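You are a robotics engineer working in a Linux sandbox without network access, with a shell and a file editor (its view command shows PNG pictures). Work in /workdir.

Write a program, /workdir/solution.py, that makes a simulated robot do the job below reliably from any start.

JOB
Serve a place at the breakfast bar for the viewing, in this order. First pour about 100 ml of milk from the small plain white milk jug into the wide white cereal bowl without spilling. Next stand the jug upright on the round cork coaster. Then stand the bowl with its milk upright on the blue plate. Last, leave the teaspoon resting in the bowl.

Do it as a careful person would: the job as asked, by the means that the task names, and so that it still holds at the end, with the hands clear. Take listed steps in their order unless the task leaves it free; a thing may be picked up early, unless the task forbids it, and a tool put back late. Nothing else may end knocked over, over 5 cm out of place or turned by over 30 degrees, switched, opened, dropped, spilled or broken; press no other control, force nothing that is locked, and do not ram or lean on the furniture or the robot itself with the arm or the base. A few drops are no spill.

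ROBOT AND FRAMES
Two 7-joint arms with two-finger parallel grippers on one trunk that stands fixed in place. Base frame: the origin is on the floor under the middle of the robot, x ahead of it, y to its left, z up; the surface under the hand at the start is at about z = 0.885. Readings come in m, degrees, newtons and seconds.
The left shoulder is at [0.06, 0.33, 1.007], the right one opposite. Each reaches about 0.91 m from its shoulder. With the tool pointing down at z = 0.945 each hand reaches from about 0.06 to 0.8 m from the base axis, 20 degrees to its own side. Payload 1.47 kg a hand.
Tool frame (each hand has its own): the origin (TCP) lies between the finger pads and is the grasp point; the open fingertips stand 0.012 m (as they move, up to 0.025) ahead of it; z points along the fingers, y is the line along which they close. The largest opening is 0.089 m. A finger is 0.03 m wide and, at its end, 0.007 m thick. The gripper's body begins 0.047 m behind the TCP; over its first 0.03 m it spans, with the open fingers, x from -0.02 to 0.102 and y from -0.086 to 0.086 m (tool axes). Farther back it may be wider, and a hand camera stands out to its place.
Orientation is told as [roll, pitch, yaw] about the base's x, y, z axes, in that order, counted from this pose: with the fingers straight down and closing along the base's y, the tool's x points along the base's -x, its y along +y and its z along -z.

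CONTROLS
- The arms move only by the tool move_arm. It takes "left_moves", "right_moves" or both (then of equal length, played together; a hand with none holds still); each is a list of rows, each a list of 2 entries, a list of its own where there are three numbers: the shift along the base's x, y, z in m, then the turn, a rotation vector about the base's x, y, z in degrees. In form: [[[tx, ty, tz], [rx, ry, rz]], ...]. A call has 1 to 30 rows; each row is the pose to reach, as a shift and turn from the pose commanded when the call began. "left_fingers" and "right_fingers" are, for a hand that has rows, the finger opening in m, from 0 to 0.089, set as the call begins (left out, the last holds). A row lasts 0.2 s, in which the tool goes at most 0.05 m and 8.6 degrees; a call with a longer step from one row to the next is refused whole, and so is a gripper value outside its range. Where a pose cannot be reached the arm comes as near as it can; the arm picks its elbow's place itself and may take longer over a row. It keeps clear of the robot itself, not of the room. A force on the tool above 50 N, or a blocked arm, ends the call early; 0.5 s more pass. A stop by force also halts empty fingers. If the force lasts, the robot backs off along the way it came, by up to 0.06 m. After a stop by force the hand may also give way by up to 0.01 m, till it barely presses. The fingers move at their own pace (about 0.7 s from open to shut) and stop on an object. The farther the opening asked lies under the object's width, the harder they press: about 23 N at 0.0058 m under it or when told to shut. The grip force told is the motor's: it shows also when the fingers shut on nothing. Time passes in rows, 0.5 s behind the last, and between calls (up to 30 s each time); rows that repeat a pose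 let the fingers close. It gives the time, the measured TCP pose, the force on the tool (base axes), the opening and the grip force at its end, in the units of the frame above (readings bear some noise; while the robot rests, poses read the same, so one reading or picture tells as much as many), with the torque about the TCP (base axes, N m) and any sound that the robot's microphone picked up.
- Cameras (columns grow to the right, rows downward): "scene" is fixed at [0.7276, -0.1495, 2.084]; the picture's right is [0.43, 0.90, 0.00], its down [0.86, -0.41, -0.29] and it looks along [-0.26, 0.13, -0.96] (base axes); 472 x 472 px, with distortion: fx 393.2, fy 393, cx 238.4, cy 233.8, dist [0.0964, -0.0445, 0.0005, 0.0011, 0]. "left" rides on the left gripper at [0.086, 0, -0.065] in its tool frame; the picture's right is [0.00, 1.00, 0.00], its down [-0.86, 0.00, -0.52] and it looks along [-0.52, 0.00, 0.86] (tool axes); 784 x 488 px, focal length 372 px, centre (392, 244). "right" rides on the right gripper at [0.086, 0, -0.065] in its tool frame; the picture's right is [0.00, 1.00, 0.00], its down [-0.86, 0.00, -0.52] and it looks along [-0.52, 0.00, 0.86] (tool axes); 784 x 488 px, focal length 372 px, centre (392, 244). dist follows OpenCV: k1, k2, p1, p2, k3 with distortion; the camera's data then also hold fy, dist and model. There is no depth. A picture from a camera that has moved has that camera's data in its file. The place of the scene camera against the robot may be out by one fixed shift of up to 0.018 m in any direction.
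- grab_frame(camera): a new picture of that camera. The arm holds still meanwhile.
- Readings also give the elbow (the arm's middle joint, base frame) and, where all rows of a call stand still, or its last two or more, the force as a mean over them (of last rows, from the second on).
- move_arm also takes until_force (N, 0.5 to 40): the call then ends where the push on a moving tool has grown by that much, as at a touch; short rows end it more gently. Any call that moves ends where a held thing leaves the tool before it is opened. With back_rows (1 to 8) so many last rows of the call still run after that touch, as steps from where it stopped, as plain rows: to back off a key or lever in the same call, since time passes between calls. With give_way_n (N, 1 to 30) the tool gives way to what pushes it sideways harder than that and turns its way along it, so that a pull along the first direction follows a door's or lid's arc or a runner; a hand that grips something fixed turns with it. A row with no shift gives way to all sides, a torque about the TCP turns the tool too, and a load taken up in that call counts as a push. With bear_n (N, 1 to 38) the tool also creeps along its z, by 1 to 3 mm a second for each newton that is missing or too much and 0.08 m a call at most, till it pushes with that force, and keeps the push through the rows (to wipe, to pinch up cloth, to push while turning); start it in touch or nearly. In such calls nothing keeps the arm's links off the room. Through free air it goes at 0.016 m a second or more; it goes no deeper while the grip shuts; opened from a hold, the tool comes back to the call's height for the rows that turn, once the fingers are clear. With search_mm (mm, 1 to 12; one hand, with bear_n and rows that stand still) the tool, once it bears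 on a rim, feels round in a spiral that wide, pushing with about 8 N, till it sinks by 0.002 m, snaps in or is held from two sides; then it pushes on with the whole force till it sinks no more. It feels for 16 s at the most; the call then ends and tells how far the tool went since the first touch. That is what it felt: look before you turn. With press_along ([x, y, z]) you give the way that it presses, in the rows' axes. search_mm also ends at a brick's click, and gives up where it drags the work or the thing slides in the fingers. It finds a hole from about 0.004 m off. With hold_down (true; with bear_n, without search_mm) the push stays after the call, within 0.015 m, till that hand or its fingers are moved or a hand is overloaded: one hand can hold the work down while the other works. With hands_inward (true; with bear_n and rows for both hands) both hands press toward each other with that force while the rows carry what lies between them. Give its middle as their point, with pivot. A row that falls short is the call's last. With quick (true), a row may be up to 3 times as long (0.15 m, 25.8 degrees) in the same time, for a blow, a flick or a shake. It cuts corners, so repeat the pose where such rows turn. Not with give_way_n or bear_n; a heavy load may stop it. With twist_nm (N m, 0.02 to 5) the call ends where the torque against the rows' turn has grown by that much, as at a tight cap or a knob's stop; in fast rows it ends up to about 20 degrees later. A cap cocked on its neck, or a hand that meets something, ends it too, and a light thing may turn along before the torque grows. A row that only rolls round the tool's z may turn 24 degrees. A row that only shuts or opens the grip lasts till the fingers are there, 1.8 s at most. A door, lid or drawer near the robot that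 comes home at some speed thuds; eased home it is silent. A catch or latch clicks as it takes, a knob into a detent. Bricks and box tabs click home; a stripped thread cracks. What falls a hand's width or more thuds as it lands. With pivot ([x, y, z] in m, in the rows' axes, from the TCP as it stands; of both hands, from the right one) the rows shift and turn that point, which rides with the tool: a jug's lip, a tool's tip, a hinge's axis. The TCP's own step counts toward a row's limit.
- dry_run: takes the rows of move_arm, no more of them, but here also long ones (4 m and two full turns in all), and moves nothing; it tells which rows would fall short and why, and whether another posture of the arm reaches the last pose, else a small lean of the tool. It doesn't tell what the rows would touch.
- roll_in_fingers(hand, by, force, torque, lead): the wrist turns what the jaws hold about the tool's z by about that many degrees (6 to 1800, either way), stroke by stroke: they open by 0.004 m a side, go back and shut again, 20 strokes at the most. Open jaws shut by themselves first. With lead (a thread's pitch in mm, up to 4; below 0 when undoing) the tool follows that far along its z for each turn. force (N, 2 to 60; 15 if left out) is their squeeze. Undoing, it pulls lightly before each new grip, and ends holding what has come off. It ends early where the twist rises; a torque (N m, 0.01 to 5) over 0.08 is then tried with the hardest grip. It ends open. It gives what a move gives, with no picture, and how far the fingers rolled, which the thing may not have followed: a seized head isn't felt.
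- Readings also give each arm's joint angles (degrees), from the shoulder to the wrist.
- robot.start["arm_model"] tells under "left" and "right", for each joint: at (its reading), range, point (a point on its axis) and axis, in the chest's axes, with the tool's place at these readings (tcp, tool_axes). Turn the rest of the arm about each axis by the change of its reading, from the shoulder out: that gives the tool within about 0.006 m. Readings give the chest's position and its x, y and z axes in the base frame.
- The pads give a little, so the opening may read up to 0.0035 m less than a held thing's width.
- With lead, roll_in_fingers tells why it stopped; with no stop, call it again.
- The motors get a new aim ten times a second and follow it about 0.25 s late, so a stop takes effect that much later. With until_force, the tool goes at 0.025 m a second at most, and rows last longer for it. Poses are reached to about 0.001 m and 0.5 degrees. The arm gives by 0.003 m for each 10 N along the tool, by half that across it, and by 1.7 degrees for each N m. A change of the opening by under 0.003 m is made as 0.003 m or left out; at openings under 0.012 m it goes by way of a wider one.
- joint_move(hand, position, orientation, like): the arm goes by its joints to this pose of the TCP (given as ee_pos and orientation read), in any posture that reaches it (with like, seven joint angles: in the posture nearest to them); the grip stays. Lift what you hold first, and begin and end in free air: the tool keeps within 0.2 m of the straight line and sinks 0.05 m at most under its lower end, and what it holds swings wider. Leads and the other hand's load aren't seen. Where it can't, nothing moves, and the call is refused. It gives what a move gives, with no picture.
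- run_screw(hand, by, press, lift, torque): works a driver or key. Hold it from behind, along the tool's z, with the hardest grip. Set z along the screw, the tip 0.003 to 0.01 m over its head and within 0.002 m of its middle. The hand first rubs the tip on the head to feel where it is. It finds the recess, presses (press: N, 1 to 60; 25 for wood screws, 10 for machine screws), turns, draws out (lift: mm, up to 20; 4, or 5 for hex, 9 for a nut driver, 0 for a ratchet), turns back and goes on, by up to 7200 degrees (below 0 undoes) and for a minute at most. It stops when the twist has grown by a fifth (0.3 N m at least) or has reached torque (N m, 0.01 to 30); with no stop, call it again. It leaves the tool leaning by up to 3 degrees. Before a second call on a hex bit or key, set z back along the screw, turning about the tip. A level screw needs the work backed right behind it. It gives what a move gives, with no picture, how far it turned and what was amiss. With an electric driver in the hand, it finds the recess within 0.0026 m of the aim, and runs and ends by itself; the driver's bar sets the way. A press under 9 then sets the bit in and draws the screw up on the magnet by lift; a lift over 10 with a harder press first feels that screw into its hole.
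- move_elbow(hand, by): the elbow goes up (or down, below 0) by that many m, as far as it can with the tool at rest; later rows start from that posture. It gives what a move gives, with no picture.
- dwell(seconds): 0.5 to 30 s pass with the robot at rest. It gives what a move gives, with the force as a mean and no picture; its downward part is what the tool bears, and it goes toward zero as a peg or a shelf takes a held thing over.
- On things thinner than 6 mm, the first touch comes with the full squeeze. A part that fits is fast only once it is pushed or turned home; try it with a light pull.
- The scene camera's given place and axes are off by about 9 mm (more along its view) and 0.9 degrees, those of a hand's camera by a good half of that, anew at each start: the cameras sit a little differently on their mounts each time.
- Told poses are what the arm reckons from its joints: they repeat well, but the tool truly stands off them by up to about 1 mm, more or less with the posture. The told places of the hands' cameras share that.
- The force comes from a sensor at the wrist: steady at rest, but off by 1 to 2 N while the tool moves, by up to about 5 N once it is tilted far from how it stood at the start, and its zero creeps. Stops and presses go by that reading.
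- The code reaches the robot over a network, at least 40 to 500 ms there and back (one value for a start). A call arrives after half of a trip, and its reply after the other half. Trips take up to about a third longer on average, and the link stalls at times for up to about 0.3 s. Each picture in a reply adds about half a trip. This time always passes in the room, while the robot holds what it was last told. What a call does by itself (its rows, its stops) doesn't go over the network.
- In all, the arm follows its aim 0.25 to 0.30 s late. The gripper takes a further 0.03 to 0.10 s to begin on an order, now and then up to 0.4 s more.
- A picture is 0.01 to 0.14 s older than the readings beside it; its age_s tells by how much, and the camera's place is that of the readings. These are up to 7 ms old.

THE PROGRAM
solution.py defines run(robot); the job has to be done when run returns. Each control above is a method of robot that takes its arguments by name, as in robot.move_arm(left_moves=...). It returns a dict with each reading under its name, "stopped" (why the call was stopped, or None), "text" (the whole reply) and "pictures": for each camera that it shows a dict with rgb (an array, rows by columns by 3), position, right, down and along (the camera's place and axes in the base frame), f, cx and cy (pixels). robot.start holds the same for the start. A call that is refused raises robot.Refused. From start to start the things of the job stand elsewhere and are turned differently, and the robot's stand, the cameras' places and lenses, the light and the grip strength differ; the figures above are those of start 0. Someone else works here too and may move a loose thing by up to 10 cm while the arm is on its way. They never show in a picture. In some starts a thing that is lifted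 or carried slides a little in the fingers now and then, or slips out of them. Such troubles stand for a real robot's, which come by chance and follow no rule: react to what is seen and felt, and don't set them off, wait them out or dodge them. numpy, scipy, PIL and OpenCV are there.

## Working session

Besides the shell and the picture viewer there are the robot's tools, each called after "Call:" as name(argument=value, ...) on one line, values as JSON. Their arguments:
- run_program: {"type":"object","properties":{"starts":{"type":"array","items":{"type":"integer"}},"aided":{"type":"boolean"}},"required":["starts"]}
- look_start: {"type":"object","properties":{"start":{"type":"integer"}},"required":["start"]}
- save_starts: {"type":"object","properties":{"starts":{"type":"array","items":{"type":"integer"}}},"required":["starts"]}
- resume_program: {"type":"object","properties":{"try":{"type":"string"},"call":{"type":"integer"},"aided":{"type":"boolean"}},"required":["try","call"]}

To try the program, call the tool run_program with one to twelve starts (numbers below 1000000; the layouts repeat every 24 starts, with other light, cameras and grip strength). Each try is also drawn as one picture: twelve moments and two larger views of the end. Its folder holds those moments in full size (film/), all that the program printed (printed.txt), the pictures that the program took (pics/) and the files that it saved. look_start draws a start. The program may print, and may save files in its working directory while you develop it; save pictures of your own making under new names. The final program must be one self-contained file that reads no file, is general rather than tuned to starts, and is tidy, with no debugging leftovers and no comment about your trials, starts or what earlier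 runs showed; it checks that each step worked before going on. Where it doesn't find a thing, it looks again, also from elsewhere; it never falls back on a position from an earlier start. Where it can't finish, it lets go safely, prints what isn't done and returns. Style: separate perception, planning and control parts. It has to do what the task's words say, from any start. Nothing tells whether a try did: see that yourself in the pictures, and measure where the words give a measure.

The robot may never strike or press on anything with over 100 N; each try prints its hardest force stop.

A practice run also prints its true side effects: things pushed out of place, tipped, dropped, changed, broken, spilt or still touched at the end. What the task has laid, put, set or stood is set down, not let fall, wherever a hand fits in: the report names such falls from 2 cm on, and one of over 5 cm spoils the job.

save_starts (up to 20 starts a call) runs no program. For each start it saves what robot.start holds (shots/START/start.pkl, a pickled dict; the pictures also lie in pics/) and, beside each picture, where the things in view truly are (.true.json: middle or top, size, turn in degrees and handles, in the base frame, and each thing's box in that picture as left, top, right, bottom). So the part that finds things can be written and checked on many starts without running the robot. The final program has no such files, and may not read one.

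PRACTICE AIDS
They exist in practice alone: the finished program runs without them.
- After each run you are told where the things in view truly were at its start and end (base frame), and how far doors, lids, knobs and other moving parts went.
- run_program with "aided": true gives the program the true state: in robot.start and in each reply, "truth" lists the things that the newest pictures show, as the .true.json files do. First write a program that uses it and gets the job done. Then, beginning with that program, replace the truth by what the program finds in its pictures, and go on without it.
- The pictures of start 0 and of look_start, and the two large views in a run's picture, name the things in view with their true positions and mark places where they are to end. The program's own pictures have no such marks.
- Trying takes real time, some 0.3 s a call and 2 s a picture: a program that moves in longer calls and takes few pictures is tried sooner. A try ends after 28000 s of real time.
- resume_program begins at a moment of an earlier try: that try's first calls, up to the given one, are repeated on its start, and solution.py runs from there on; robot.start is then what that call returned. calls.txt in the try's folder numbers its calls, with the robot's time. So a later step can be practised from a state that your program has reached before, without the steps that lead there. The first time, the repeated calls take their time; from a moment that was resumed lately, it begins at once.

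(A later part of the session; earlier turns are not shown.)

```bash
cd /workdir/dev; cat p3_plan.py p4_plan.py
```

```text
# =============================================================================
# Planning
# =============================================================================

REGRASP = 3.0  # cost of setting a thing down and taking it anew
LIFT = 0.025  # how far a load is kept above what it passes over
MARGIN = 0.03  # and how far to the side of what it passes by
FAR_LOOK, NEAR_LOOK = 0.13, 0.06  # distances, along the tool, of the looks before a grasp

# A way to hold a thing: the tool's pose in the thing's frame, how much it is
# disliked, and whether the jug can be poured from with it.
Hold = namedtuple("Hold", "hand grip cost pours")
# What a thing is taken for: series of poses to choose one from, what each costs,
# and those that it should be able to reach afterwards in the same hold.
Aim = namedtuple("Aim", "goals costs pouring afterwards")
Handling = namedtuple("Handling", "hold goal stopover")


class Chain:
    """Kinematics of one arm, for stacks of poses."""

    READY = np.radians([0, 0, 0, 90, 0, 90, 0])  # elbow up, tool down, camera outward

    def __init__(self, start, hand):
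        model = start["arm_model"][hand]
        chest = pose_of(start["chest position"], np.transpose(start["chest axes"]))
        axes = np.array(model["axis"]) @ chest[:3, :3].T
        self.axes = axes / np.linalg.norm(axes, axis=1, keepdims=True)
        self.points = moved(chest, np.array(model["point"]))
        self.shoulder = self.points[0]
        self.zero, self.limits = np.radians(model["at"]), np.radians(model["range"]).T
        self.tool = chest @ pose_of(
            model["tcp"], Rotation.from_matrix(np.transpose(model["tool_axes"])).as_matrix())
        self.twists = np.zeros((7, 4, 4))
        self.twists[:, :3, :3] = np.cross(np.eye(3), self.axes[:, None])
        self.twists[:, :3, 3] = np.cross(self.points, self.axes)

    def forward(self, joints):
        """Tool poses, and a point on each joint's axis and that axis."""
        frame = np.tile(np.eye(4), (len(joints), 1, 1))
        points, axes = [], []
        for angle, twist, point, axis in zip((joints - self.zero).T[..., None, None],
                                             self.twists, self.points, self.axes):
            points.append(frame[:, :3, :3] @ point + frame[:, :3, 3])
            axes.append(frame[:, :3, :3] @ axis)
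            frame = frame @ (np.eye(4) + np.sin(angle) * twist + (1 - np.cos(angle)) * (twist @ twist))
        return frame @ self.tool, np.stack(points, 1), np.stack(axes, 1)

    def solve(self, poses, joints, rounds):
        """Joint angles brought nearer to the poses, and how far off they were last."""
        for _ in range(rounds):
            tool, points, axes = self.forward(joints)
            spin = np.cross(tool[:, :3, :3], poses[:, :3, :3], axis=1).sum(axis=2) / 2
            error = np.c_[poses[:, :3, 3] - tool[:, :3, 3], 0.3 * spin]
            rates = np.concatenate([np.cross(axes, tool[:, None, :3, 3] - points), 0.3 * axes], 2)
            damped = np.swapaxes(rates, 1, 2) @ rates + 2e-4 * np.eye(6)
            step = (rates @ np.linalg.solve(damped, error[..., None]))[..., 0]
            step *= 0.4 / np.maximum(np.abs(step).max(axis=1, keepdims=True), 0.4)
            joints = np.clip(joints + step, *self.limits)
        return joints, np.linalg.norm(error, axis=1)

    def coordinates(self, poses):
        """Poses as radius, bearing and height about the shoulder, then twist and lean.

        Along a straight line in these the arm swings round its shoulder, and a
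        thing that is held upright at both ends stays upright.
        """
        offset = poses[:, :3, 3] - self.shoulder
        rotation = Rotation.from_matrix(poses[:, :3, :3] @ aimed(0, 90)[:3, :3].T)
        quaternion = rotation.as_quat()
        heading = 2 * bearing(quaternion[:, [3, 2]])
        lean = (about_z(-heading) * rotation).as_rotvec(degrees=True)
        return np.c_[np.hypot(*offset[:, :2].T), bearing(offset), offset[:, 2],
                     wrapped(heading - bearing(offset)), lean[:, :2]]

    def poses_at(self, coordinates):
        radius, around, height, twist = coordinates[:, :4].T
        lean = Rotation.from_rotvec(np.c_[coordinates[:, 4:], 0 * radius], degrees=True)
        poses = np.tile(np.eye(4), (len(radius), 1, 1))
        poses[:, :3, :3] = (about_z(around + twist) * lean).as_matrix() @ aimed(0, 90)[:3, :3]
        poses[:, :3, 3] = self.shoulder + about_z(around).apply(np.c_[radius, 0 * radius, height])
        return poses

    def arc(self, *poses):
        """The way through some poses, as a function of shares from 0 to 1."""
        marks = self.coordinates(np.array(poses))
        steps = np.linalg.norm(np.diff(marks, axis=0) * (1, 0.008, 1, 0.004, 0.004, 0.004), axis=1)
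        at = np.r_[0, np.cumsum(steps + 1e-9)]
        return lambda shares: self.poses_at(
            np.transpose([np.interp(shares * at[-1], at, column) for column in marks.T]))

    def postures(self, poses):
        """Joint angles in which the arm comes to each pose from its ready posture."""
        last = self.coordinates(poses)
        joints = np.tile(self.READY, (len(poses), 1))
        joints[:, 0] = np.radians(last[:, 1]) * self.axes[0, 2]
        first = self.coordinates(self.forward(joints)[0])
        for share in np.linspace(0, 1, 9)[1:]:
            joints, _ = self.solve(self.poses_at(first + share * (last - first)), joints, 2)
        return self.solve(poses, joints, 6)


def ramp(value, easy, hard):
    """0 where a value is easy, rising to 1 where it is hard, and on beyond that."""
    return np.maximum((value - easy) / (hard - easy), 0)


def clearance(balls, radii, posts):
    """Least distance of balls (n, k, 3) from upright posts, given as x, y, radius, top."""
    least = np.full(len(balls), np.inf)
    for x, y, radius, top in posts:
        level = np.maximum(np.hypot(balls[..., 0] - x, balls[..., 1] - y) - radius, 0)
        least = np.minimum(least, (np.hypot(level, np.maximum(balls[..., 2] - top, 0)) - radii).min(axis=1))
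    return least


def roof(places, radius, posts):
    """Height of the highest post within a radius of each place."""
    near = np.linalg.norm(places[..., None, :2] - posts[:, :2], axis=-1) < posts[:, 2] + radius
    return np.where(near, posts[:, 3], BAR).max(axis=-1, initial=BAR)


class Layout:
    """What is known of the bar: the job's things, other things, and where it is bare."""

    def __init__(self, poses, clutter, bare):
        self.poses, self.clutter, self.bare = poses, clutter, bare
        self.among = cv2.convexHull(np.array([pose[:2, 3] for pose in poses.values()], np.float32))

    def posts(self, without):
        return np.array([(*moved(pose, np.array([[x, 0, 0]]))[0, :2], radius, pose[2, 3] + top)
                         for name, pose in self.poses.items() if name != without
                         for x, radius, top in POSTS[name]])

    def all_posts(self, without):
        return np.r_[self.posts(without), self.clutter]

    def beyond(self, places):
        """How far places lie outside the part that is surely on the bar: that among the job's things."""
        return np.array([max(-cv2.pointPolygonTest(self.among, tuple(place), True), 0) for place in places])

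    def free_places(self, name):
        """Bare places for a thing."""
        free = roof(self.bare, LOAD_RADIUS + 0.01, self.all_posts(name)) <= BAR
        return self.bare[free & (self.beyond(self.bare) == 0)]


class Planner:
    """Chooses arms, grips and ways."""

    def __init__(self, chains):
        self.chains = chains
        self.shunned = []  # hands and tool poses that turned out to be out of reach

    def strain(self, hand, poses, posts=(), clutter=()):
        """How awkward each tool pose is for an arm; infinite where it can't be taken."""
        chain, shape, poses = self.chains[hand], poses.shape[:-2], poses.reshape(-1, 4, 4)
        joints, miss = chain.postures(poses)
        points = chain.forward(joints)[1]
        elbow, wrist = points[:, 3], points[:, 4]
        spare = np.degrees(np.minimum(joints - chain.limits[0], chain.limits[1] - joints)).min(axis=1)
        balls = np.concatenate([moved(poses, HAND_BALLS[:, :3]),
                                np.stack([wrist, 0.7 * wrist + 0.3 * elbow, elbow], 1)], 1)
        radii = np.r_[HAND_BALLS[:, 3], [ARM_RADIUS] * 3]
        robot = [MAST] + [(*other.shoulder[:2], *(OWN_COLUMN if other is chain else PARKED_ARM))
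                          for other in self.chains.values()]
        needs = np.array([ramp(spare, 30, 4),
                          ramp(np.abs(chain.coordinates(poses)[:, 3]), 150, 168),
                          ramp(np.linalg.norm(wrist - chain.shoulder, axis=1), 0.58, 0.647),
                          ramp(clearance(balls, radii, robot), 0.06, 0.005),
                          ramp(clearance(balls, radii, [(0, 0, 2, BAR), *posts]), 0.03, 0.003)])
        cost = 2.5 * (needs ** 3).sum(axis=0) + ramp(clearance(balls, radii, clutter), 0.02, -0.01) ** 2
        cost += ((joints - chain.READY)[:, [2, 4, 6]] ** 2).sum(axis=1) / 10
        for other, pose in self.shunned:
            cost += 10 * (other == hand) * (np.linalg.norm(poses - pose, axis=(1, 2)) < 0.5)
        return np.where((miss < 0.002) & (needs.max(axis=0) < 1), cost, np.inf).reshape(shape)

    def hold_costs(self, holds, poses, layout, name, tool_steps=(np.eye(4),)):
        """Cost of each hold (columns) for each series of poses of the thing (rows)."""
        costs = np.empty((len(poses), len(holds)))
        for hand in self.chains:
            columns = [i for i, hold in enumerate(holds) if hold.hand == hand]
            if columns:
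                grips = np.array([holds[i].grip for i in columns])[:, None] @ np.array(tool_steps)
                strain = self.strain(hand, poses[:, :, None, None] @ grips, layout.posts(name), layout.clutter)
                costs[:, columns] = strain.max(axis=(1, 3))
        return costs

    def handling(self, kind, layout, aim, held=None):
        """The hold to take a thing with, and either its goal or where to set it down for a new hold."""
        holds = [Hold(hand, *grip) for hand in self.chains for grip in kind.grips] + ([held] if held else [])
        extra = np.array([hold.cost for hold in holds])
        goal_costs = self.hold_costs(holds, aim.goals, layout, kind.name) + aim.costs[:, None]
        goal_costs[:, [aim.pouring and not hold.pours for hold in holds]] = np.inf
        direct = goal_costs.min(axis=0)
        if aim.afterwards is not None:
            direct = direct + np.minimum(self.hold_costs(holds, aim.afterwards, layout, kind.name).min(axis=0),
                                         2 * REGRASP)
        pose = layout.poses[kind.name]
        if held:
            first = np.r_[np.full(len(holds) - 1, np.inf), 0]
        else:
            first = extra + self.hold_costs(holds, np.array([[pose, shift(z=LIFT) @ pose]]), layout, kind.name,
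                                            (np.eye(4), shift(z=-FAR_LOOK)))[0]
        best = (first + direct).argmin()
        plan = Handling(holds[best], goal_costs[:, best].argmin(), None)
        cost = (first + direct)[best]
        places = spread(layout.free_places(kind.name), 8)
        if cost > first.min() + direct.min() + REGRASP and len(places):
            stops = np.array([standing(place, BAR, heading) for place in places for heading in range(0, 360, 15)])
            stop_costs = self.hold_costs(holds, stops[:, None], layout, kind.name)
            to_go = direct
            for _ in range(2):
                onward = (stop_costs + extra + to_go)[:, :2 * len(kind.grips)].min(axis=1)
                via = stop_costs + onward[:, None] + REGRASP
                to_go = np.minimum(direct, via.min(axis=0))
            stop, best = np.unravel_index((first + via).argmin(), via.shape)
            if first[best] + via[stop, best] < cost:
                plan, cost = Handling(holds[best], None, stops[stop]), first[best] + via[stop, best]
        return plan if np.isfinite(cost) else None

    def raised(self, hand, pose, height):
        """A tool pose lifted to a height, and drawn toward the shoulder as far as that needs."""
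        chain = self.chains[hand]
        pulls = np.array([0, 0.015, 0.03, 0.06, 0.1, 0.15, 0.2, -0.05, -0.1])
        coordinates = np.repeat(chain.coordinates(pose[None]), len(pulls), 0)
        coordinates[:, 0] -= pulls
        coordinates[:, 2] += max(height - pose[2, 3], 0)
        poses = chain.poses_at(coordinates)
        return poses[(self.strain(hand, poses) + 20 * np.abs(pulls)).argmin()]

    def overlook(self, hand, pose, height):
        """A tool pose at a height from which the hand's camera looks down on a thing."""
        heading = bearing(pose[:3, 3] - self.chains[hand].shoulder)
        return self.raised(hand, standing(pose[:2, 3], height, heading) @ shift(-0.05) @ aimed(0, 54), height)

    def low_way(self, name, layout, hold, start, goal):
        """Tool poses that take a load to a goal, round or just over the things between."""
        shares, posts = np.linspace(0, 1, 33), layout.all_posts(name)
        direct = self.chains[hold.hand].arc(start, goal)(shares)
        bows = [(0, 0, 0)] + [bow for size in (0.05, 0.1, 0.16, 0.23) for bow in ring(size, 0, 8)]
        ways = np.repeat(direct[None], len(bows), 0)
        ways[..., :3, 3] += np.sin(np.pi * shares)[:, None] ** 0.8 * np.array(bows)[:, None]
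        costs = []
        for way in ways:
            load, balls = way @ inv(hold.grip), moved(way, HAND_BALLS[:, :3])
            floor = np.max([roof((load @ shift(x))[:, :3, 3], radius + MARGIN, posts)
                            for x, radius, _ in POSTS[name]], axis=0)
            for_hand = roof(balls, ARM_RADIUS, posts) + HAND_BALLS[:, 3] + 0.01 - balls[..., 2]
            lowest = way[:, 2, 3] + np.maximum(floor + LIFT - load[:, 2, 3], for_hand.max(axis=1))
            steps = np.linalg.norm(np.diff(way[:, :2, 3], axis=0, prepend=way[:1, :2, 3]), axis=1)
            along = np.cumsum(steps)
            heights = np.r_[start[2, 3], lowest[1:-1], goal[2, 3]]
            slopes_down = np.maximum(heights, lowest) - np.abs(along[:, None] - along)
            way[:, 2, 3] = slopes_down.max(axis=1)
            drop = way[:, 2, 3] - hold.grip[2, 3] - BAR
            costs.append(steps @ (1 + (drop / LIFT) ** 2 + 10 * layout.beyond(load[:, :2, 3])))
        costs = costs + np.minimum(self.strain(hold.hand, ways[:, ::4]).max(axis=1), 100)
        return [*ways[costs.argmin()], goal]

    def resting_place(self, name, layout, hold, tool):
        """The easiest pose in which a load can be stood on the bare bar, or None."""
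        now = tool @ inv(hold.grip)
        poses = np.array([standing(place, BAR, heading_of(now) + change)
                          for place in spread(layout.free_places(name), 30) for change in (0, 45, -45, 90, -90)])
        if not len(poses):
            return None
        costs = self.hold_costs([hold], poses[:, None], layout, name)[:, 0] + np.linalg.norm(poses - now, axis=(1, 2))
        return poses[costs.argmin()] if np.isfinite(costs.min()) else None


def is_near(pose, other):
    return apart(pose, other) < 0.015 and abs(wrapped(heading_of(pose) - heading_of(other))) < 12


def parking_pose(chain):
    side = np.sign(chain.shoulder[1])
    return shift(*chain.shoulder + (0.02, 0.35 * side, 0.24)) @ aimed(90 * side, 80)


def survey_poses(chain, side_step):
    """Poses from which a hand looks down on the far and on the near part of its half of the bar."""
    side = np.sign(chain.shoulder[1])
    return [shift(0.6, 0.18 * side + side_step / 2, BAR + 0.43) @ aimed(0, 54),
            shift(0.32, 0.3 * side + side_step, BAR + 0.44) @ aimed(0, 69)]


def drawn_back(jug, grip):
    """A pose of the held jug, drawn back so far that the hand's camera sees past it to what lay below."""
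    ahead = grip[:3, 2] * (1, 1, 0) / np.linalg.norm(grip[:2, 2])
    camera = moved(grip, np.array([CAMERA]))[0]
    over_rim = JUG_RIM + JUG_SPOUT - camera @ ahead
    hidden = camera @ ahead + over_rim * (camera[2] + LIFT) / (camera[2] - JUG_HEIGHT)
    return jug @ shift(*-(hidden + 0.8 * COASTER_RIM) * ahead)


def spread(places, count):
    """A few of the places, far from each other."""
    if len(places) <= count:
        return places
    chosen = [places[np.linalg.norm(places - places.mean(axis=0), axis=1).argmin()]]
    while len(chosen) < count:
        chosen.append(places[np.linalg.norm(places[:, None] - chosen, axis=2).min(axis=1).argmax()])
    return np.array(chosen)


def jug_grips():
    """Across the jug, from the handle's or the spout's side; flatter grips reach farther.

    To be tipped it is held steeply and deep, near its centre of weight, where it neither
    swings nor soon slides out.  For fetching it may be held by the neck, which lets the
    fingers pass over the handle.
    """
    grips = []
    for skew in (0, 15, -15, 30, -30):
        for pitch, height, cost in ((58, 0.067, 0.0), (50, 0.072, 0.4)):
            grip = turn("z", skew) @ shift(-0.002, 0, height) @ aimed(0, pitch)
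            grips.append((grip, cost + 0.5 * (skew / 30) ** 2, True))
    for skew in (0, 15, -15, 30, -30, 45, -45):
        for pitch, cost in ((43, 0.5), (33, 1.0), (20, 2.0)):
            grip = shift(-0.009, 0, 0.099) @ aimed(0, pitch)
            cost += (skew / 30) ** 2 * (0.5 + (abs(skew) > 30))
            grips += [(turn("z", skew + side) @ grip, cost, False) for side in (0, 180)]
    return grips


def bowl_grips():
    """A pinch on the rim, along the wall."""
    return [(turn("z", side) @ shift(0.0735, 0, 0.0615) @ turn("y", 20) @ aimed(facing, 90), 0.0, False)
            for side in range(0, 360, 15) for facing in (-90, 90)]


def spoon_grips():
    """Across the handle from above, leaning where the reach needs it."""
    grips = []
    for facing, along, across in box((180, 0), (0, -15, 15, -30, 30), (0, -14, 14, -26, 26)):
        tool = turn("y", along) @ turn("x", across) @ aimed(facing, 90)
        lowest = np.abs(tool[2, :2]) @ (0.015, 0.022)  # from the fingertips' middle to their corner
        cost = (along / 25) ** 2 + (across / 14) ** 2 + 0.5 * (facing == 0)
        grips.append((shift(-0.02, 0, lowest) @ tool @ shift(z=-0.0245), cost, False))
    return grips


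def pouring(bowl, heading, tilt):
    """Pose of the jug: upright it is beside the bowl, which shows past it; tipped, its lip is low over it."""
    behind, height = (np.interp(tilt, (0, 30, 55, 90), values)
                      for values in ((0.08, 0.035, 0.022, 0.02), (0.115, 0.1, 0.058, 0.04)))
    return (standing(bowl[:2, 3], bowl[2, 3] + BOWL_HEIGHT + height, heading) @ shift(-behind)
            @ turn("y", tilt) @ shift(-0.036, 0, -JUG_HEIGHT))


def standing_goals(base, height, slack):
    """Poses on the middle of a base and, at a cost, a little off it."""
    offsets = np.r_[[[0, 0, 0]], ring(slack, 0, 6)] if slack else np.zeros((1, 3))
    goals = np.array([standing(base[:2, 3] + offset[:2], base[2, 3] + height, heading)
                      for offset in offsets for heading in range(0, 360, 15)])
    return np.stack([goals, shift(z=LIFT) @ goals], 1), np.repeat(2.0 * offsets.any(axis=1), 24)


def aim_to_pour(layout):
    goals = np.array([[pouring(layout.poses["bowl"], heading, tilt) for tilt in (0, 30, 60, 85)]
                      for heading in range(0, 360, 15)])
    afterwards = standing_goals(layout.poses["coaster"], COASTER_HEIGHT, 0)[0]
    return Aim(goals, np.zeros(len(goals)), True, afterwards)


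def aim_at_coaster(layout):
    return Aim(*standing_goals(layout.poses["coaster"], COASTER_HEIGHT, 0.015), False, None)


def aim_at_plate(layout):
    return Aim(*standing_goals(layout.poses["plate"], PLATE_WELL, 0), False, None)


def aim_into_bowl(layout):
    """The spoon with its head on the bowl's floor and its handle just over the rim; and level above that."""
    bowl = layout.poses["bowl"]
    heads = np.array([standing(bowl[:2, 3], bowl[2, 3], heading) for heading in range(0, 360, 15)])
    resting = heads @ shift(0, 0, 0.016) @ turn("y", 38) @ shift(-0.046)
    above = heads @ shift(-0.03, 0, BOWL_HEIGHT + 0.05)
    return Aim(np.stack([resting, above], 1), np.zeros(len(heads)), False, None)
```

```bash
cd /workdir/dev; cat p5_control.py p6_job.py
```

```text
# =============================================================================
# Control
# =============================================================================

OPEN = 0.089  # widest opening of the fingers
LOFT = 1.14  # height from which an empty hand swings freely
ROW_TIME, MOST_ROWS = 0.2, 30


class Setback(Exception):
    """Something went wrong that another attempt may mend."""


class OutOfSight(Setback):
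    """A thing isn't near where it was last seen."""

    def __init__(self, name):
        super().__init__(f"the {name} isn't where it should be")
        self.name = name


class OutOfReach(Setback):
    """An arm can't take a pose."""

    def __init__(self, hand, pose):
        super().__init__(f"the {hand} arm can't reach {np.round(pose[:3, 3], 2)}")
        self.hand, self.pose = hand, pose


def eased(count):
    """Shares of a way, row by row, that start and end gently."""
    return (1 - np.cos(np.linspace(0, np.pi, count + 1)[1:])) / 2


class Arm:
    """One arm with its gripper and its camera."""

    def __init__(self, robot, hand):
        self.robot, self.hand = robot, hand
        self.chain = Chain(robot.start, hand)
        self.reading = robot.start
        self.mount = Sighting(np.eye(4), 0.0)  # how the camera sits, and how surely that is known

    def read(self, name):
        return self.reading[f"{self.hand}_{name}"]

    @property
    def pose(self):
        rotation = Rotation.from_euler("xyz", self.read("orientation"), degrees=True)
        return pose_of(self.read("ee_pos"), rotation.as_matrix() @ TOOL_DOWN)

    @property
    def gap(self):
        return self.read("finger_gap")

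    def rows(self, poses):
        now = self.pose
        turns = Rotation.from_matrix(poses[:, :3, :3] @ now[:3, :3].T).as_rotvec(degrees=True)
        return {f"{self.hand}_moves": np.stack([poses[:, :3, 3] - now[:3, 3], turns], 1).tolist()}

    def check_reach(self, poses):
        if "fall short" in self.robot.dry_run(**self.rows(poses))["text"]:
            raise OutOfReach(self.hand, poses[-1])

    def follow(self, poses, until_force=None):
        """Run through poses, one a row; tells whether the force asked for ended that early."""
        options = {"until_force": until_force} if until_force else {}
        self.reading = self.robot.move_arm(**self.rows(poses), **options)
        stopped = self.reading["stopped"]
        if stopped and "as much as was asked" in stopped:
            return True
        if stopped:
            raise Setback(stopped)
        if np.linalg.norm(self.pose[:3, 3] - poses[-1, :3, 3]) > 0.008 or turned_by(self.pose, poses[-1]) > 4:
            raise OutOfReach(self.hand, poses[-1])
        return False

    def glide(self, *poses, speed=0.18, spin=35.0, until_force=None):
        """Go smoothly through poses; speed and spin are the peak rates a second."""
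        way = self.chain.arc(self.pose, *poses)
        marks = way(np.linspace(0, 1, 17))
        length = np.linalg.norm(np.diff(marks[:, :3, 3], axis=0), axis=1).max() * 16
        angle = max(turned_by(a, b) for a, b in zip(marks, marks[1:])) * 16
        rows = max(3, np.pi / 2 * max(length / speed, angle / spin) / ROW_TIME)
        legs = int(np.ceil(rows / MOST_ROWS))
        if length > 0.1 or angle > 15:
            self.check_reach(marks[1:])
        shares = eased(int(np.ceil(rows / legs)))
        return any(self.follow(way((leg + shares) / legs), until_force) for leg in range(legs))

    def swing(self, goal):
        """Go by the joints to a pose in free air, and there take the arm's natural posture."""
        like = np.degrees(self.chain.postures(goal[None])[0][0])
        orientation = Rotation.from_matrix(goal[:3, :3] @ TOOL_DOWN).as_euler("xyz", degrees=True)
        try:
            self.reading = self.robot.joint_move(hand=self.hand, position=goal[:3, 3].tolist(),
                                                 orientation=orientation.tolist(), like=like.tolist())
        except self.robot.Refused:
            self.glide(goal)
        else:
            if self.reading["stopped"]:
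                raise Setback(self.reading["stopped"])

    def fingers(self, opening):
        if abs(opening - self.gap) > 0.002:
            self.reading = self.robot.move_arm(**{f"{self.hand}_moves": [[[0, 0, 0], [0, 0, 0]]] * 5,
                                                  f"{self.hand}_fingers": opening})

    def weight(self):
        """What the tool bears now, against a zero that creeps."""
        self.reading = self.robot.dwell(seconds=0.6)
        return -self.read("mean force")[2]

    def view(self):
        """A new view from the hand, the fingers left out of it."""
        picture = self.robot.grab_frame(camera=self.hand)["pictures"][self.hand]
        if self.gap > OPEN - 0.001:
            self.mount = max(self.mount, calibrate_camera(View(picture), self.pose), key=lambda s: s.score)
        view = View(picture, self.mount.pose)
        for finger in finger_hulls(self.gap):
            view.hide(moved(self.pose, finger))
        return view


# =============================================================================
# The job
# =============================================================================

MILK = 100.0  # ml to pour
MILK_WEIGHT = 0.0101  # N a ml
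LARGEST_TIP = 60.0  # ml to pour between two looks
POURING_GAP = 0.0645  # at a smaller gap the jug hangs so low in the fingers that it would swing
CENTRED = 0.024  # how far from the middle of its base a thing may stand
LIFTING_SPEED, CARRYING_SPEED = 0.04, 0.12
ATTEMPTS = 6

# How a thing is handled: its grips, the opening to come and go with, and the
# least and the greatest gap of the fingers on it.
Kind = namedtuple("Kind", "name grips opening gaps")
JUG = Kind("jug", jug_grips(), OPEN, (0.054, 0.074))
BOWL = Kind("bowl", bowl_grips(), 0.04, (0.003, 0.022))
SPOON = Kind("spoon", spoon_grips(), 0.03, (0.002, 0.014))


class Server:
    """Does the job step by step, with a look before and after each."""

    def __init__(self, robot):
        self.robot = robot
        self.arms = {hand: Arm(robot, hand) for hand in ("left", "right")}
        self.planner = Planner({hand: arm.chain for hand, arm in self.arms.items()})
        self.layout = None
        self.side_steps = itertools.cycle((0.0, 0.15, -0.15))  # each survey looks from other places
        self.parked = set()
        self.load, self.hold = None, None  # the kind of thing in a hand, and how it is held
        self.gap = None  # of the fingers on it
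        self.filling = JUG_HOLDS[0]  # the most milk that the jug can have held at first
        self.poured = 0.0

    @property
    def holder(self):
        return self.arms[self.hold.hand]

    @property
    def load_pose(self):
        return self.holder.pose @ inv(self.hold.grip)

    # --- Moving an empty hand ---

    def rise(self, arm):
        if arm.pose[2, 3] < LOFT - 0.01:
            arm.glide(self.planner.raised(arm.hand, arm.pose, LOFT), speed=0.22)

    def park(self, arm):
        if arm.hand not in self.parked:
            self.rise(arm)
            arm.swing(parking_pose(arm.chain))
            self.parked.add(arm.hand)

    def travel(self, arm, goal):
        """Bring an empty, open hand to a pose from above, the other arm out of its way."""
        for other in self.arms.values():
            if other is not arm:
                self.park(other)
        self.parked.discard(arm.hand)
        self.rise(arm)
        arm.fingers(OPEN)
        if goal[2, 3] < LOFT - 0.01:
            arm.swing(self.planner.raised(arm.hand, goal, LOFT))
            arm.glide(goal, speed=0.22)
        else:
            arm.swing(goal)

    # --- Looking ---

    def survey(self, names=tuple(FINDERS)):
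        """Find things, and whatever else is on the bar; from more places while one is missing."""
        views = []
        for side_step in itertools.islice(self.side_steps, 3):
            for arm in self.arms.values():
                for pose in survey_poses(arm.chain, side_step):
                    self.travel(arm, pose)
                    views.append(arm.view())
            found = find_all(views, names)
            if len(found) < len(names):
                self.park(self.arms["right"])
                scene = View(self.robot.grab_frame(camera="scene")["pictures"]["scene"])
                found.update(find_all([scene], [name for name in names if name not in found]))
            if len(found) == len(names):
                poses = {**(self.layout.poses if self.layout else {}), **found}
                self.layout = Layout(poses, *map_bar(views, poses))
                return
        raise Setback("can't find the " + " and the ".join(name for name in names if name not in found))

    def look(self, arm):
        """A view from a hand; with what the hand holds left out."""
        view = arm.view()
        if self.load:
            self.feel_load()
            view.hide(moved(self.load_pose, HULLS[self.load.name]))
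        return view

    def look_from_above(self, arm, name):
        """A view of a thing's last place from high over it."""
        if self.load:
            arm.glide(self.planner.raised(arm.hand, arm.pose, arm.pose[2, 3] + 0.08), speed=LIFTING_SPEED)
        else:
            self.travel(arm, self.planner.overlook(arm.hand, self.layout.poses[name], LOFT))
        return self.look(arm)

    def spot(self, view, name):
        """Note where a view shows a thing near its last place; tells whether it does."""
        pose = find_near(view, name, self.layout.poses[name])
        if pose is not None:
            self.layout.poses[name] = pose
        return pose is not None

    def locate(self, arm, name):
        """Find a thing from where the hand is, or else from higher up; tells whether it had stayed."""
        last = self.layout.poses[name]
        if self.spot(self.look(arm), name):
            return is_near(self.layout.poses[name], last)
        if self.spot(self.look_from_above(arm, name), name):
            return False
        raise OutOfSight(name)

    def rests_on(self, arm, name, base):
        """Whether a thing that the hand has let go of stands on the middle of its base."""
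        poses, view = self.layout.poses, self.look(arm)
        if not self.spot(view, name):
            view = self.look_from_above(arm, name)
            if not self.spot(view, name):
                raise OutOfSight(name)
        view.hide(moved(poses[name], HULLS[name]), margin=2)
        self.spot(view, base)
        return apart(poses[name], poses[base]) < CENTRED

    # --- Taking, carrying and setting down ---

    def has_load(self):
        low, high = self.load.gaps
        return low < self.holder.gap < high

    def feel_load(self):
        """Make sure of the load; the fingers close a little where the jug slides down between them."""
        if not self.has_load():
            raise Setback(f"the {self.load.name} isn't in the fingers")
        if self.load is JUG:
            slide, self.gap = (self.gap - self.holder.gap) / JUG_TAPER, self.holder.gap
            self.hold = self.hold._replace(grip=shift(z=slide) @ self.hold.grip,
                                           pours=self.hold.pours and self.gap > POURING_GAP)

    def pick(self, kind, hold):
        """Take a thing up; False if it stands otherwise than the hold was chosen for."""
        arm, poses = self.arms[hold.hand], self.layout.poses
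        self.travel(arm, poses[kind.name] @ hold.grip @ shift(z=-FAR_LOOK))
        if not self.locate(arm, kind.name):
            return False
        arm.glide(poses[kind.name] @ hold.grip @ shift(z=-NEAR_LOOK))
        if not self.locate(arm, kind.name):
            return False
        arm.fingers(kind.opening)
        arm.glide(poses[kind.name] @ hold.grip @ shift(z=-NEAR_LOOK + 0.005))
        for back in (NEAR_LOOK / 2, -0.006 if kind is SPOON else 0.0):  # beside the spoon, feel for the bar
            seen = poses[kind.name]
            grasp = seen @ hold.grip
            touched = arm.glide(grasp @ shift(z=-back), until_force=3.0)
            blocked = touched and np.linalg.norm((arm.pose - grasp)[:3, 3]) > 0.008
            if not self.spot(self.look(arm), kind.name) or not is_near(poses[kind.name], seen) or blocked:
                arm.glide(arm.pose @ shift(z=back - NEAR_LOOK), speed=0.08)
                return False
        if touched:
            arm.glide(shift(z=0.0025) @ arm.pose)
        arm.fingers(0.0)
        self.load, self.hold, self.gap = kind, hold._replace(grip=inv(poses[kind.name]) @ arm.pose), arm.gap
        self.feel_load()
        arm.glide(shift(z=LIFT) @ arm.pose, speed=LIFTING_SPEED)
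        self.feel_load()
        return True

    def take(self, kind, aim_for):
        """Get a thing into a hand that can do what it is wanted for; gives the poses for that."""
        for _ in range(2 * ATTEMPTS):
            aim = aim_for(self.layout)
            handling = self.planner.handling(kind, self.layout, aim, self.hold)
            if handling is None:
                raise Setback(f"no way to handle the {kind.name}")
            if not (self.load or self.pick(kind, handling.hold)):
                continue
            if handling.stopover is not None:
                self.stand_at(handling.stopover)
            elif self.hold.pours or not aim.pouring:
                return aim.goals[handling.goal]
        raise Setback(f"can't get hold of the {kind.name}")

    def carry(self, goal):
        """Bring the load to a pose: level, gently, and nowhere higher than it has to be."""
        arm, end = self.holder, goal @ self.hold.grip
        if apart(arm.pose, end) > 0.02 or turned_by(arm.pose, end) > 15:
            way = self.planner.low_way(self.load.name, self.layout, self.hold, arm.pose, end)
            arm.glide(*way, speed=CARRYING_SPEED)
        elif not np.allclose(end, arm.pose, atol=0.001):
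            arm.glide(end, speed=LIFTING_SPEED)
        self.feel_load()

    def set_down(self, goal, force=3.0):
        """Lower the load from just over a pose until it stands, then let go and draw back."""
        arm = self.holder
        end = goal @ self.hold.grip
        for _ in range(4):  # a touch that comes early has to be felt twice
            before = arm.pose
            if not arm.glide(shift(z=-0.015) @ end, until_force=force):
                arm.glide(shift(z=LIFT) @ end)
                raise Setback(f"nothing bears the {self.load.name}")
            if min(arm.pose[2, 3] - end[2, 3], before[2, 3] - arm.pose[2, 3]) < 0.004:
                break
        self.let_go(goal)

    def stand_at(self, pose):
        self.carry(shift(z=LIFT) @ pose)
        self.set_down(pose)

    def let_go(self, pose):
        """Open the fingers and draw back from the load, which is taken to lie at a pose."""
        arm, kind = self.holder, self.load
        arm.fingers(kind.opening)
        self.layout.poses[kind.name] = pose
        self.load = self.hold = None
        arm.glide(arm.pose @ shift(z=-NEAR_LOOK), speed=0.1)
        arm.fingers(OPEN)
        arm.glide(self.planner.raised(arm.hand, arm.pose @ shift(z=-0.03), arm.pose[2, 3] + 0.06))

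    def level_load(self):
        """Turn the load upright where it is."""
        pose = self.load_pose
        if tilt_of(pose) > 5:
            self.holder.glide(upright(pose, pose[2, 3] + 0.01) @ self.hold.grip)

    def put_aside(self):
        """Stand the load on the nearest bare place that its arm reaches."""
        self.level_load()
        pose = self.planner.resting_place(self.load.name, self.layout, self.hold, self.holder.pose)
        if pose is None:
            raise Setback(f"no place to put the {self.load.name} down")
        self.stand_at(pose)

    # --- The steps ---

    def tip(self, heading, start, end):
        """Tilt the jug about its lip, over the bowl."""
        count = int(np.clip(abs(end - start) / 3.2, 6, MOST_ROWS))
        poses = np.array([pouring(self.layout.poses["bowl"], heading, start + (end - start) * share)
                          for share in eased(count)]) @ self.hold.grip
        if end > start:
            self.holder.check_reach(poses)
        self.holder.follow(poses)
        self.feel_load()

    def pour_down_to(self, heading, rest):
        """Tip the jug till it holds no more than a rest, and back; gives the ml by which it grew lighter."""
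        tilt = np.interp(-rest, np.negative(JUG_HOLDS), JUG_TILTS)
        before = self.holder.weight()
        self.tip(heading, 0, tilt)
        self.robot.dwell(seconds=2.5)
        self.tip(heading, tilt, 0)
        return (before - self.holder.weight()) / MILK_WEIGHT

    def fill_bowl(self, heading):
        """Tip the jug further each time and measure in between; False if bowl or jug have shifted."""
        rest = min(self.filling + 25, JUG_HOLDS[0]) - self.poured  # each grip holds the jug a little otherwise
        while True:
            last, view = self.layout.poses["bowl"], self.look(self.holder)
            if not self.spot(view, "bowl"):
                return False
            self.poured = milk_in(view, self.layout.poses["bowl"]) or self.poured
            if self.poured > MILK - 7:
                return True
            if not (self.hold.pours and is_near(self.layout.poses["bowl"], last)):
                return False
            if rest <= JUG_HOLDS[-1]:
                if self.poured > MILK - 15:
                    return True
                self.hold, self.filling = self.hold._replace(pours=False), JUG_HOLDS[0]
                raise Setback(f"the jug gives no more than {self.poured:.0f} ml")
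            self.filling = rest + self.poured
            rest -= min(MILK - self.poured, LARGEST_TIP)
            self.poured += max(self.pour_down_to(heading, rest), 0)

    def pour(self):
        for _ in range(ATTEMPTS):
            start = self.take(JUG, aim_to_pour)[0]
            self.carry(start)
            if self.fill_bowl(heading_of(start)):
                return
            if self.hold.pours:
                self.locate(self.holder, "bowl")
        raise Setback(f"the bowl holds {self.poured:.0f} ml")

    def stand_on(self, kind, base, aim_for):
        """Stand a thing on the middle of a base."""
        for _ in range(ATTEMPTS):
            goal, above = self.take(kind, aim_for)
            arm, planned = self.holder, self.layout.poses[base]
            self.carry(drawn_back(above, self.hold.grip) if kind is JUG else above)
            if self.locate(arm, base):
                self.stand_at(shift(*(self.layout.poses[base] - planned)[:2, 3]) @ goal)
                if self.rests_on(arm, kind.name, base):
                    return
        raise Setback(f"the {kind.name} isn't on the {base}")

    def stand_jug(self):
        self.stand_on(JUG, "coaster", aim_at_coaster)

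    def stand_bowl(self):
        self.stand_on(BOWL, "plate", aim_at_plate)

    def leave_spoon(self):
        for _ in range(ATTEMPTS):
            resting, above = self.take(SPOON, aim_into_bowl)
            arm, planned = self.holder, self.layout.poses["bowl"]
            self.carry(above)
            if not self.locate(arm, "bowl"):
                continue
            resting = shift(*(self.layout.poses["bowl"] - planned)[:2, 3]) @ resting
            arm.glide(shift(z=0.04) @ resting @ self.hold.grip)
            self.feel_load()
            self.set_down(resting, force=1.5)
            view = self.look_from_above(arm, "bowl")
            if self.spot(view, "bowl") and streak_in(view, self.layout.poses["bowl"]) > 0.1:
                return
            raise OutOfSight("spoon")
        raise Setback("the bowl doesn't stay in its place")

    def withdraw(self):
        """Put down what is still held, and take both hands clear."""
        if self.load:
            self.put_aside()
        for arm in self.arms.values():
            self.park(arm)

    # --- Setbacks ---

    def recover(self, setback):
        """Come to a state from which a step can begin anew."""
        if isinstance(setback, OutOfReach):
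            self.planner.shunned.append((setback.hand, setback.pose))
        if self.load:
            self.holder.weight()
            if self.has_load():
                self.level_load()
            else:
                self.let_go(upright(self.load_pose, BAR))
        if isinstance(setback, OutOfSight):
            if self.load:
                self.put_aside()
            self.survey([setback.name])

    def attempt(self, step):
        """Try a step until it has worked; tells whether it has."""
        setback = None
        for _ in range(ATTEMPTS):
            try:
                if setback:
                    self.recover(setback)
                step()
                return True
            except (Setback, self.robot.Refused) as error:
                setback = error
                print(f"Setback: {error}")
        return False


def run(robot):
    server = Server(robot)
    steps = [("find the things on the bar", server.survey),
             ("pour the milk into the bowl", server.pour),
             ("stand the jug on the coaster", server.stand_jug),
             ("stand the bowl on the plate", server.stand_bowl),
             ("leave the spoon in the bowl", server.leave_spoon)]
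    while steps and server.attempt(steps[0][1]):
        steps.pop(0)
    if not server.attempt(server.withdraw):
        print("Not done: take the hands clear")
    for text, _ in steps:
        print(f"Not done: {text}")
    if not steps:
        print(f"Done, with about {server.poured:.0f} ml of milk in the bowl")
```

```bash
cd /workdir/dev; cat w_dev.py; cat t_plan.py; cat mk.sh; cat ex7.py; cat util.py; cat mos.py
```

```text
# ---- development wrapper ----
import pickle as _pk, time as _time
np.set_printoptions(precision=4, suppress=True, linewidth=170)
_NAMES = {"jug": "milk jug", "bowl": "cereal bowl", "coaster": "coaster", "plate": "side plate", "spoon": "teaspoon"}
_S = {"truth": {}, "n": 0, "log": [], "clock": 0, "calls": 0}
_run = run
import builtins as _b
_DETAIL = []
def print(*a, **k):
    line = " ".join(str(x) for x in a); _DETAIL.append(line)
    if line.startswith(("Setback", "Not done", "Done", "clock")): _b.print(line[:200])


class _Proxy:
    def __init__(s, r):
        s._r = r; s.start = r.start; s.Refused = r.Refused
    def __getattr__(s, k):
        f = getattr(s._r, k)
        def g(**a):
            _S["calls"] += 1
            try:
                r = f(**a)
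            except s.Refused as e:
                print("   REFUSED", k, str(e)[:300]); raise
            _S["clock"] = r.get("clock", _S["clock"])
            if k == "grab_frame":
                _S["n"] += 1
                _S["truth"] = {t["name"]: t for t in r.get("truth", []) if "size" in t}
            if k == "dry_run" and "fall short" in r["text"]:
                print("   DRY", r["text"][:400])
            if r.get("stopped") and "as much as was asked" not in r["stopped"]:
                print("   STOPPED", r["stopped"][:300])
            for l in r["text"].split("\n"):
                if "sound" in l or "heard" in l: print("   ", _S["clock"], l[:200])
            return r
        return g


def _true_pose(name, t):
    if name == "jug":
        return standing(t["centre"], t["foot_top_z"][0], t["yaw"] + 180) @ shift(0.0175)
    return standing(t["centre"], BAR if name in ("plate", "coaster") else t["foot_top_z"][0], t["yaw"] if name == "spoon" else 0)


_vinit = View.__init__
def _v(self, picture, correction=np.eye(4)):
    _vinit(self, picture, correction); self.n = _S["n"]; self.truth = _S["truth"]; self.corr = correction
View.__init__ = _v


def _rec(kind, view, *args, out=None):
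    _S["log"].append(dict(kind=kind, n=view.n, corr=view.corr, clear=cv2.imencode(".png", view.clear)[1], args=args, truth=view.truth, out=out))


def _fmt(p):
    return f"({p[0,3]:.4f},{p[1,3]:.4f},{p[2,3]:.3f}) h{heading_of(p):.0f}"


def _wrap_finder(name, F):
    def g(view, last, half):
        t = view.truth.get(_NAMES[name]); T = _true_pose(name, t) if t else None
        if USE_TRUTH:
            r = Sighting(T, 1.0) if t and np.abs(T[:2, 3] - last[:2, 3]).max() < half else Sighting(None, 0.0)
        else:
            r = F.find(view, last, half)
        _rec(name, view, np.array(last), half, out=tuple(r))
        ok = r.score > (F.nearby if half < 0.5 else F.anywhere)
        if half < 0.5 or ok:
            print(f"   [{_S['calls']}] pic{view.n} {name}:", "" if ok else "MISS", f"{_fmt(r.pose)} s{r.score:.2f} d{apart(r.pose,last)*1000:.0f}" if r.pose is not None else None,
                  f"err {((r.pose-T)[:3,3]*1000).round(1)} {wrapped(heading_of(r.pose)-heading_of(T)):.0f}" if r.pose is not None and t and not USE_TRUTH else "")
            if half < 0.5 and (not ok or apart(r.pose, last) > 0.02): _NOTES.append(f"{name}@{view.n}:" + (f"moved{apart(r.pose,last)*1000:.0f}" if ok else f"miss{r.score:.2f}"))
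        return r
    return F._replace(find=g)


_NOTES = []
for _k in FINDERS:
    FINDERS[_k] = _wrap_finder(_k, FINDERS[_k])

_edge = milk_edge
def milk_edge(view, bowl):
    _S["edge"] = _edge(view, bowl); return _S["edge"]
_milk = milk_in
def milk_in(view, bowl):
    v = _milk(view, bowl); _rec("milk", view, bowl, out=v); print(f"   pic{view.n} MILK {v}", np.array(_S["edge"])); _NOTES.append(f"ml{v or 0:.0f}/{_S['edge'][1]:.2f}"); return v
_feel = Server.feel_load
def _fl(self):
    g = _S.get("gap"); _feel(self); _S["gap"] = (self.load.name, self.holder.gap)
    if g and g[0] == self.load.name and abs(g[1] - self.holder.gap) > 0.0005:
        print(f"   [{_S['calls']}] GAP {g} -> {self.holder.gap}"); _NOTES.append(f"gap-{g[0]}{g[1]*1000:.1f}>{self.holder.gap*1000:.1f}")
Server.feel_load = _fl
_look = Server.look
def _lk(self, arm):
    v = _look(self, arm)
    t = self.load and v.truth.get(_NAMES[self.load.name])
    if t: print(f"   pic{v.n} held {self.load.name} tilt {t['tilt']}/{tilt_of(self.load_pose):.0f} off {((_true_pose(self.load.name, t) - self.load_pose)[:3,3]*1000).round(0)} gap {arm.gap}")
    return v
Server.look = _lk
_sp = streak_in
def streak_in(view, bowl):
    r = _sp(view, bowl); _rec("inbowl", view, bowl, out=r); print(f"   pic{view.n} spoon in bowl", r); _NOTES.append(f"streak{r:.2f}"); return r
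_pdt = Server.pour_down_to
def _pd(self, heading, rest):
    r = _pdt(self, heading, rest); print(f"   [{_S['calls']}] TIP to rest {rest:.0f} weighed {r:.0f}"); _NOTES.append(f"w{r:.0f}"); return r
Server.pour_down_to = _pd
_map = map_bar
def map_bar(views, poses):
    r = _map(views, poses); _S["log"].append(dict(kind="map", ns=[v.n for v in views], poses=dict(poses))); print("   map", len(r[0]), len(r[1])); return r

_handling = Planner.handling
def _h(self, kind, layout, aim, held=None):
    p = _handling(self, kind, layout, aim, held)
    if p:
        z = p.hold.grip[:3, 2]
        print(f"[{_S['calls']}] t={_S['clock']:.0f} PLAN {kind.name} {p.hold.hand} pitch {-np.degrees(np.arcsin(z[2])):.0f} skew {bearing(z):.0f}",
              "stop " + _fmt(p.stopover) if p.stopover is not None else "goal " + _fmt(aim.goals[p.goal][0]))
    return p
Planner.handling = _h

_fingers = Arm.fingers
def _f(self, opening):
    _S.pop("gap", None)
    if opening == 0: _S["w0"] = self.weight() if WEIGH else 0
    _fingers(self, opening)
    if opening == 0: print(f"   [{_S['calls']}] shut gap {self.gap:.4f} force {self.read('finger_force')} F {self.read('force')} z {self.pose[2,3]:.4f}")
Arm.fingers = _f
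_pick = Server.pick
def _p(self, kind, hold):
    r = _pick(self, kind, hold)
    if r and WEIGH: print(f"   WEIGHT up {kind.name} {self.holder.weight() - _S['w0']:.2f} gap {self.holder.gap}")
    return r
Server.pick = _p
_sd = Server.set_down
def _s(self, goal, force=3.0):
    arm = self.holder; name = self.load.name; w = arm.weight() if WEIGH else 0; _S["end"] = goal @ self.hold.grip; _S["w1"] = w
    _sd(self, goal, force)
Server.set_down = _s
_lg = Server.let_go
def _l(self, pose):
    arm = self.holder; kind = self.load
    if "end" in _S: print(f"   [{_S['calls']}] release {kind.name} dz {(arm.pose[2,3]-_S['end'][2,3])*1000:.1f} gap {arm.gap}")
    if WEIGH and "end" in _S:
        arm.fingers(kind.opening); print(f"   WEIGHT down {kind.name} {_S['w1'] - arm.weight():.2f}")
    _S.pop("end", None); _lg(self, pose)
Server.let_go = _l
_carry = Planner.low_way
def _c(self, name, layout, hold, start, goal):
    w = _carry(self, name, layout, hold, start, goal); P = (np.array(w) @ inv(hold.grip))[:, :3, 3]
    print(f"   [{_S['calls']}] way {np.linalg.norm(np.diff(P,axis=0),axis=1).sum():.2f}/{apart(start,goal):.2f} foot mm", ((P[::3,2]-BAR)*1000).round().astype(int)); return w
Planner.low_way = _c


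def run(robot):
    t0 = _time.process_time()
    try:
        if SURVEY_ONLY: Server(_Proxy(robot)).survey()
        else: _run(_Proxy(robot))
    finally:
        _pk.dump(_S["log"], open("log.pkl", "wb"))
        _b.print(" ".join(_NOTES))
        print(f"clock {_S['clock']} calls {_S['calls']} pics {_S['n']} cpu {_time.process_time()-t0:.0f}")
        open("detail.txt", "w").write("\n".join(_DETAIL) + "\n")
from ds import *
from t_hand import truth
Kind=namedtuple('Kind','name grips')
K={'jug':Kind('jug',jug_grips()),'bowl':Kind('bowl',bowl_grips()),'spoon':Kind('spoon',spoon_grips())}
def true_layout(s,rng=None):
    T=truth(s); j=T['milk jug']
    P={'jug':standing(j['centre'],BAR,j['yaw']+180)@shift(.0175),'bowl':standing(T['cereal bowl']['centre'],BAR),'coaster':standing(T['coaster']['centre'],BAR),'plate':standing(T['side plate']['centre'],BAR),'spoon':standing(T['teaspoon']['centre'],BAR,T['teaspoon']['yaw'])}
    F=standing(T['side plate']['centre'],0,T['side plate']['yaw']+90)
    cl=[(*moved(F,np.array([[.31+x,.34+y,0]]))[0,:2],.028,BAR+min(.14,.06+1.5*min(.12-abs(x),.18-abs(y)))) for x in np.linspace(-.11,.11,6) for y in np.linspace(-.17,.17,9)]
    return Layout(P,np.array(cl),box(np.arange(.2,1,.02),np.arange(-.6,.8,.02),[0])[:,:2])
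def desc(p,pl):
    if p is None: return 'NONE'
    g=p.hold.grip; z=g[:3,2]
    return f"{p.hold.hand[0]}(p{-np.degrees(np.arcsin(z[2])):.0f},{bearing(z):.0f})"+(f"stop" if p.stopover is not None else f"g{p.goal}")
def chain_of(pl,L,name,aimf,held=None,at=None,ways=None):
    o=''
    for _ in range(4):
        aim=aimf(L); p=pl.handling(K[name],L,aim,held); o+=desc(p,pl)
        if p is None: return o,None,None
        a=at if held else shift(z=LIFT)@L.poses[name]
        b=shift(z=LIFT)@p.stopover if p.stopover is not None else aim.goals[p.goal,0 if aim.pouring else 1]
        w=np.array(pl.low_way(name,L,p.hold,a@p.hold.grip,b@p.hold.grip)); F=(w@inv(p.hold.grip))[:,:3,3]; st=pl.strain(p.hold.hand,w).max()
        d=np.linalg.norm(np.diff(F,axis=0),axis=1); o+=f"[{d.sum():.2f} high{d[F[1:,2]>BAR+.06].sum():.2f} s{st:.1f}] "; ways.append(F)
        if p.stopover is None:
            if not aim.pouring: L.poses[name]=aim.goals[p.goal,0]
            return o,p.hold,b
        L.poses[name]=p.stopover; held=None
    return o+'LOOP',None,None
if __name__=='__main__':
  ims=[]
  for s in map(int,sys.argv[2:]):
    d=pickle.load(open(f'../shots/{s}/start.pkl','rb')); pl=Planner({h:Chain(d,h) for h in('left','right')}); L=true_layout(s); t0=time.time(); W=[]
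    im=np.full((260,330,3),255,np.uint8); px=lambda p:(int(190-p[1]*250),int(280-p[0]*250))
    for x,y,r,t in L.all_posts(None): cv2.circle(im,px((x,y)),int(r*250),(120,120,120),1)
    cv2.putText(im,str(s),(2,14),0,.5,(0,0,0),1)
    a,h,at=chain_of(pl,L,'jug',aim_to_pour,ways=W); b=chain_of(pl,L,'jug',aim_at_coaster,h,at,W)[0]; c=chain_of(pl,L,'bowl',aim_at_plate,ways=W)[0]; e=chain_of(pl,L,'spoon',aim_into_bowl,ways=W)[0]
    for F in W:
        for p,q in zip(F,F[1:]): z=q[2]-BAR; cv2.line(im,px(p),px(q),(0,160,0) if z<.035 else (0,170,255) if z<.06 else (0,0,255),2)
    ims.append(im)
    print(s,'POUR',a,'|CO',b,'|BOWL',c,'|SP',e,f'{time.time()-t0:.0f}s',flush=True)
  sheet(ims,sys.argv[1],4,1.0)
mk () 
{ 
    ./build.sh truth > /dev/null;
    { 
        cat model9.py;
        echo "HAND,PITCH,BACK,H=$1";
        cat ${2:-ex5.py}
    } >> ../solution.py
}

def run(robot):
    robot.start.update(MODEL9) if 'arm_model' not in robot.start else None
    robot.start.update(robot.dwell(seconds=0.5))
    R=_Proxy(robot); S=Server(R); arm=S.arms[HAND]; S.parked={'left','right'}-{HAND}
    def jug():
        R.grab_frame(camera=HAND); return _S['truth'].get('milk jug')
    G=shift(-BACK,0,H)@aimed(0,PITCH)
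    def rep(tag):
        t=jug(); c=np.array(t['centre']); L=moved(G@inv(arm.pose),c[None])[0]-(-0.0175,0,0.05)
        _b.print(f"{tag} t{_S['clock']:.0f} gap {arm.gap:.4f} d {(L*1000).round(0)} tilt {t['tilt']}/{tilt_of(arm.pose@inv(G)):.0f}")
    for trial in range(24):
        t=jug()
        if t['tilt']>5: break
        J=_true_pose('jug',t)
        if not trial: S.travel(arm,J@G@shift(z=-0.1))
        arm.glide(J@G@shift(z=-0.05)); arm.glide(J@G,until_force=3)
        arm.fingers(0.0); P0=arm.pose; _b.print('g',trial,end=' '); gap=arm.gap; n=0
        try:
            arm.glide(shift(z=0.025)@P0,speed=0.05)
            R.dwell(seconds=1.5)
            for k in range(4):
                arm.glide(shift(-0.02*(k%2),0,(0.125,0.04)[k%2])@P0)
                if abs(arm.gap-gap)>0.0005:
                    rep(f' move{k}'); gap=arm.gap
                if k==0: arm.glide(shift(-0.12,0,0.125)@P0); arm.glide(shift(0,0,0.125)@P0)
            arm.glide(shift(0,0,0.035)@P0); arm.glide(shift(z=-0.01)@P0,until_force=3)
        except Setback as e: _b.print('SETBACK',e); rep('end')
        arm.fingers(OPEN); arm.glide(arm.pose@shift(z=-0.09))
import json,numpy as np,cv2
from PIL import Image
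def loadpic(path):
    d=json.load(open(path.replace('.png','.json')))
    for k in('position','right','down','along','dist'):
        if k in d: d[k]=np.array(d[k])
    d['rgb']=np.array(Image.open(path).convert('RGB')); return d
def proj(c,P):
    d=np.asarray(P)-c['position']; z=d@c['along']; x=d@c['right']/z; y=d@c['down']/z
    if 'dist' in c:
        k1,k2,p1,p2,k3=c['dist']; r=x*x+y*y; g=1+k1*r+k2*r*r+k3*r**3
        x,y=x*g+2*p1*x*y+p2*(r+2*x*x),y*g+p1*(r+2*y*y)+2*p2*x*y
    return np.stack([c['f']*x+c['cx'],c.get('fy',c['f'])*y+c['cy']],-1)
def rect(c,o,u,v,ur,vr,res=0.0002,grid=0.01):
    U,V=np.meshgrid(np.arange(ur[0],ur[1],res),np.arange(vr[1],vr[0],-res))
    px=proj(c,np.array(o)+U[...,None]*np.array(u)+V[...,None]*np.array(v)).astype(np.float32)-0.5
    im=cv2.remap(c['rgb'],px[...,0],px[...,1],cv2.INTER_CUBIC)
    lo,hi=np.percentile(im,[3,99]); im=np.clip((im-lo)*255/(hi-lo),0,255).astype(np.uint8).copy()
    if grid:
        for a in np.arange(np.ceil(ur[0]/grid),ur[1]/grid):
            for b in np.arange(np.ceil(vr[0]/grid),vr[1]/grid):
                x=int(round((a*grid-ur[0])/res)); y=int(round((vr[1]-b*grid)/res))
                cv2.drawMarker(im,(x,y),(255,0,0) if a and b else (0,255,0),cv2.MARKER_CROSS,7,1)
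    return im
import sys,glob
from PIL import Image,ImageDraw
def mos(files,out,cols=3,scale=0.65):
    ims=[Image.open(f).convert('RGB') for f in files]
    w,h=int(784*scale),int(488*scale)
    im=Image.new('RGB',(w*cols,h*((len(ims)+cols-1)//cols)))
    for i,(x,f) in enumerate(zip(ims,files)):
        x.thumbnail((w,h)); ImageDraw.Draw(x).text((3,3),f.split('/')[-1],fill=(255,0,0)); im.paste(x,((i%cols)*w,(i//cols)*h))
    im.save(out)
if __name__=='__main__':
    mos(sys.argv[4:],'/workdir/pics/'+sys.argv[1],int(sys.argv[2]),float(sys.argv[3]))
```

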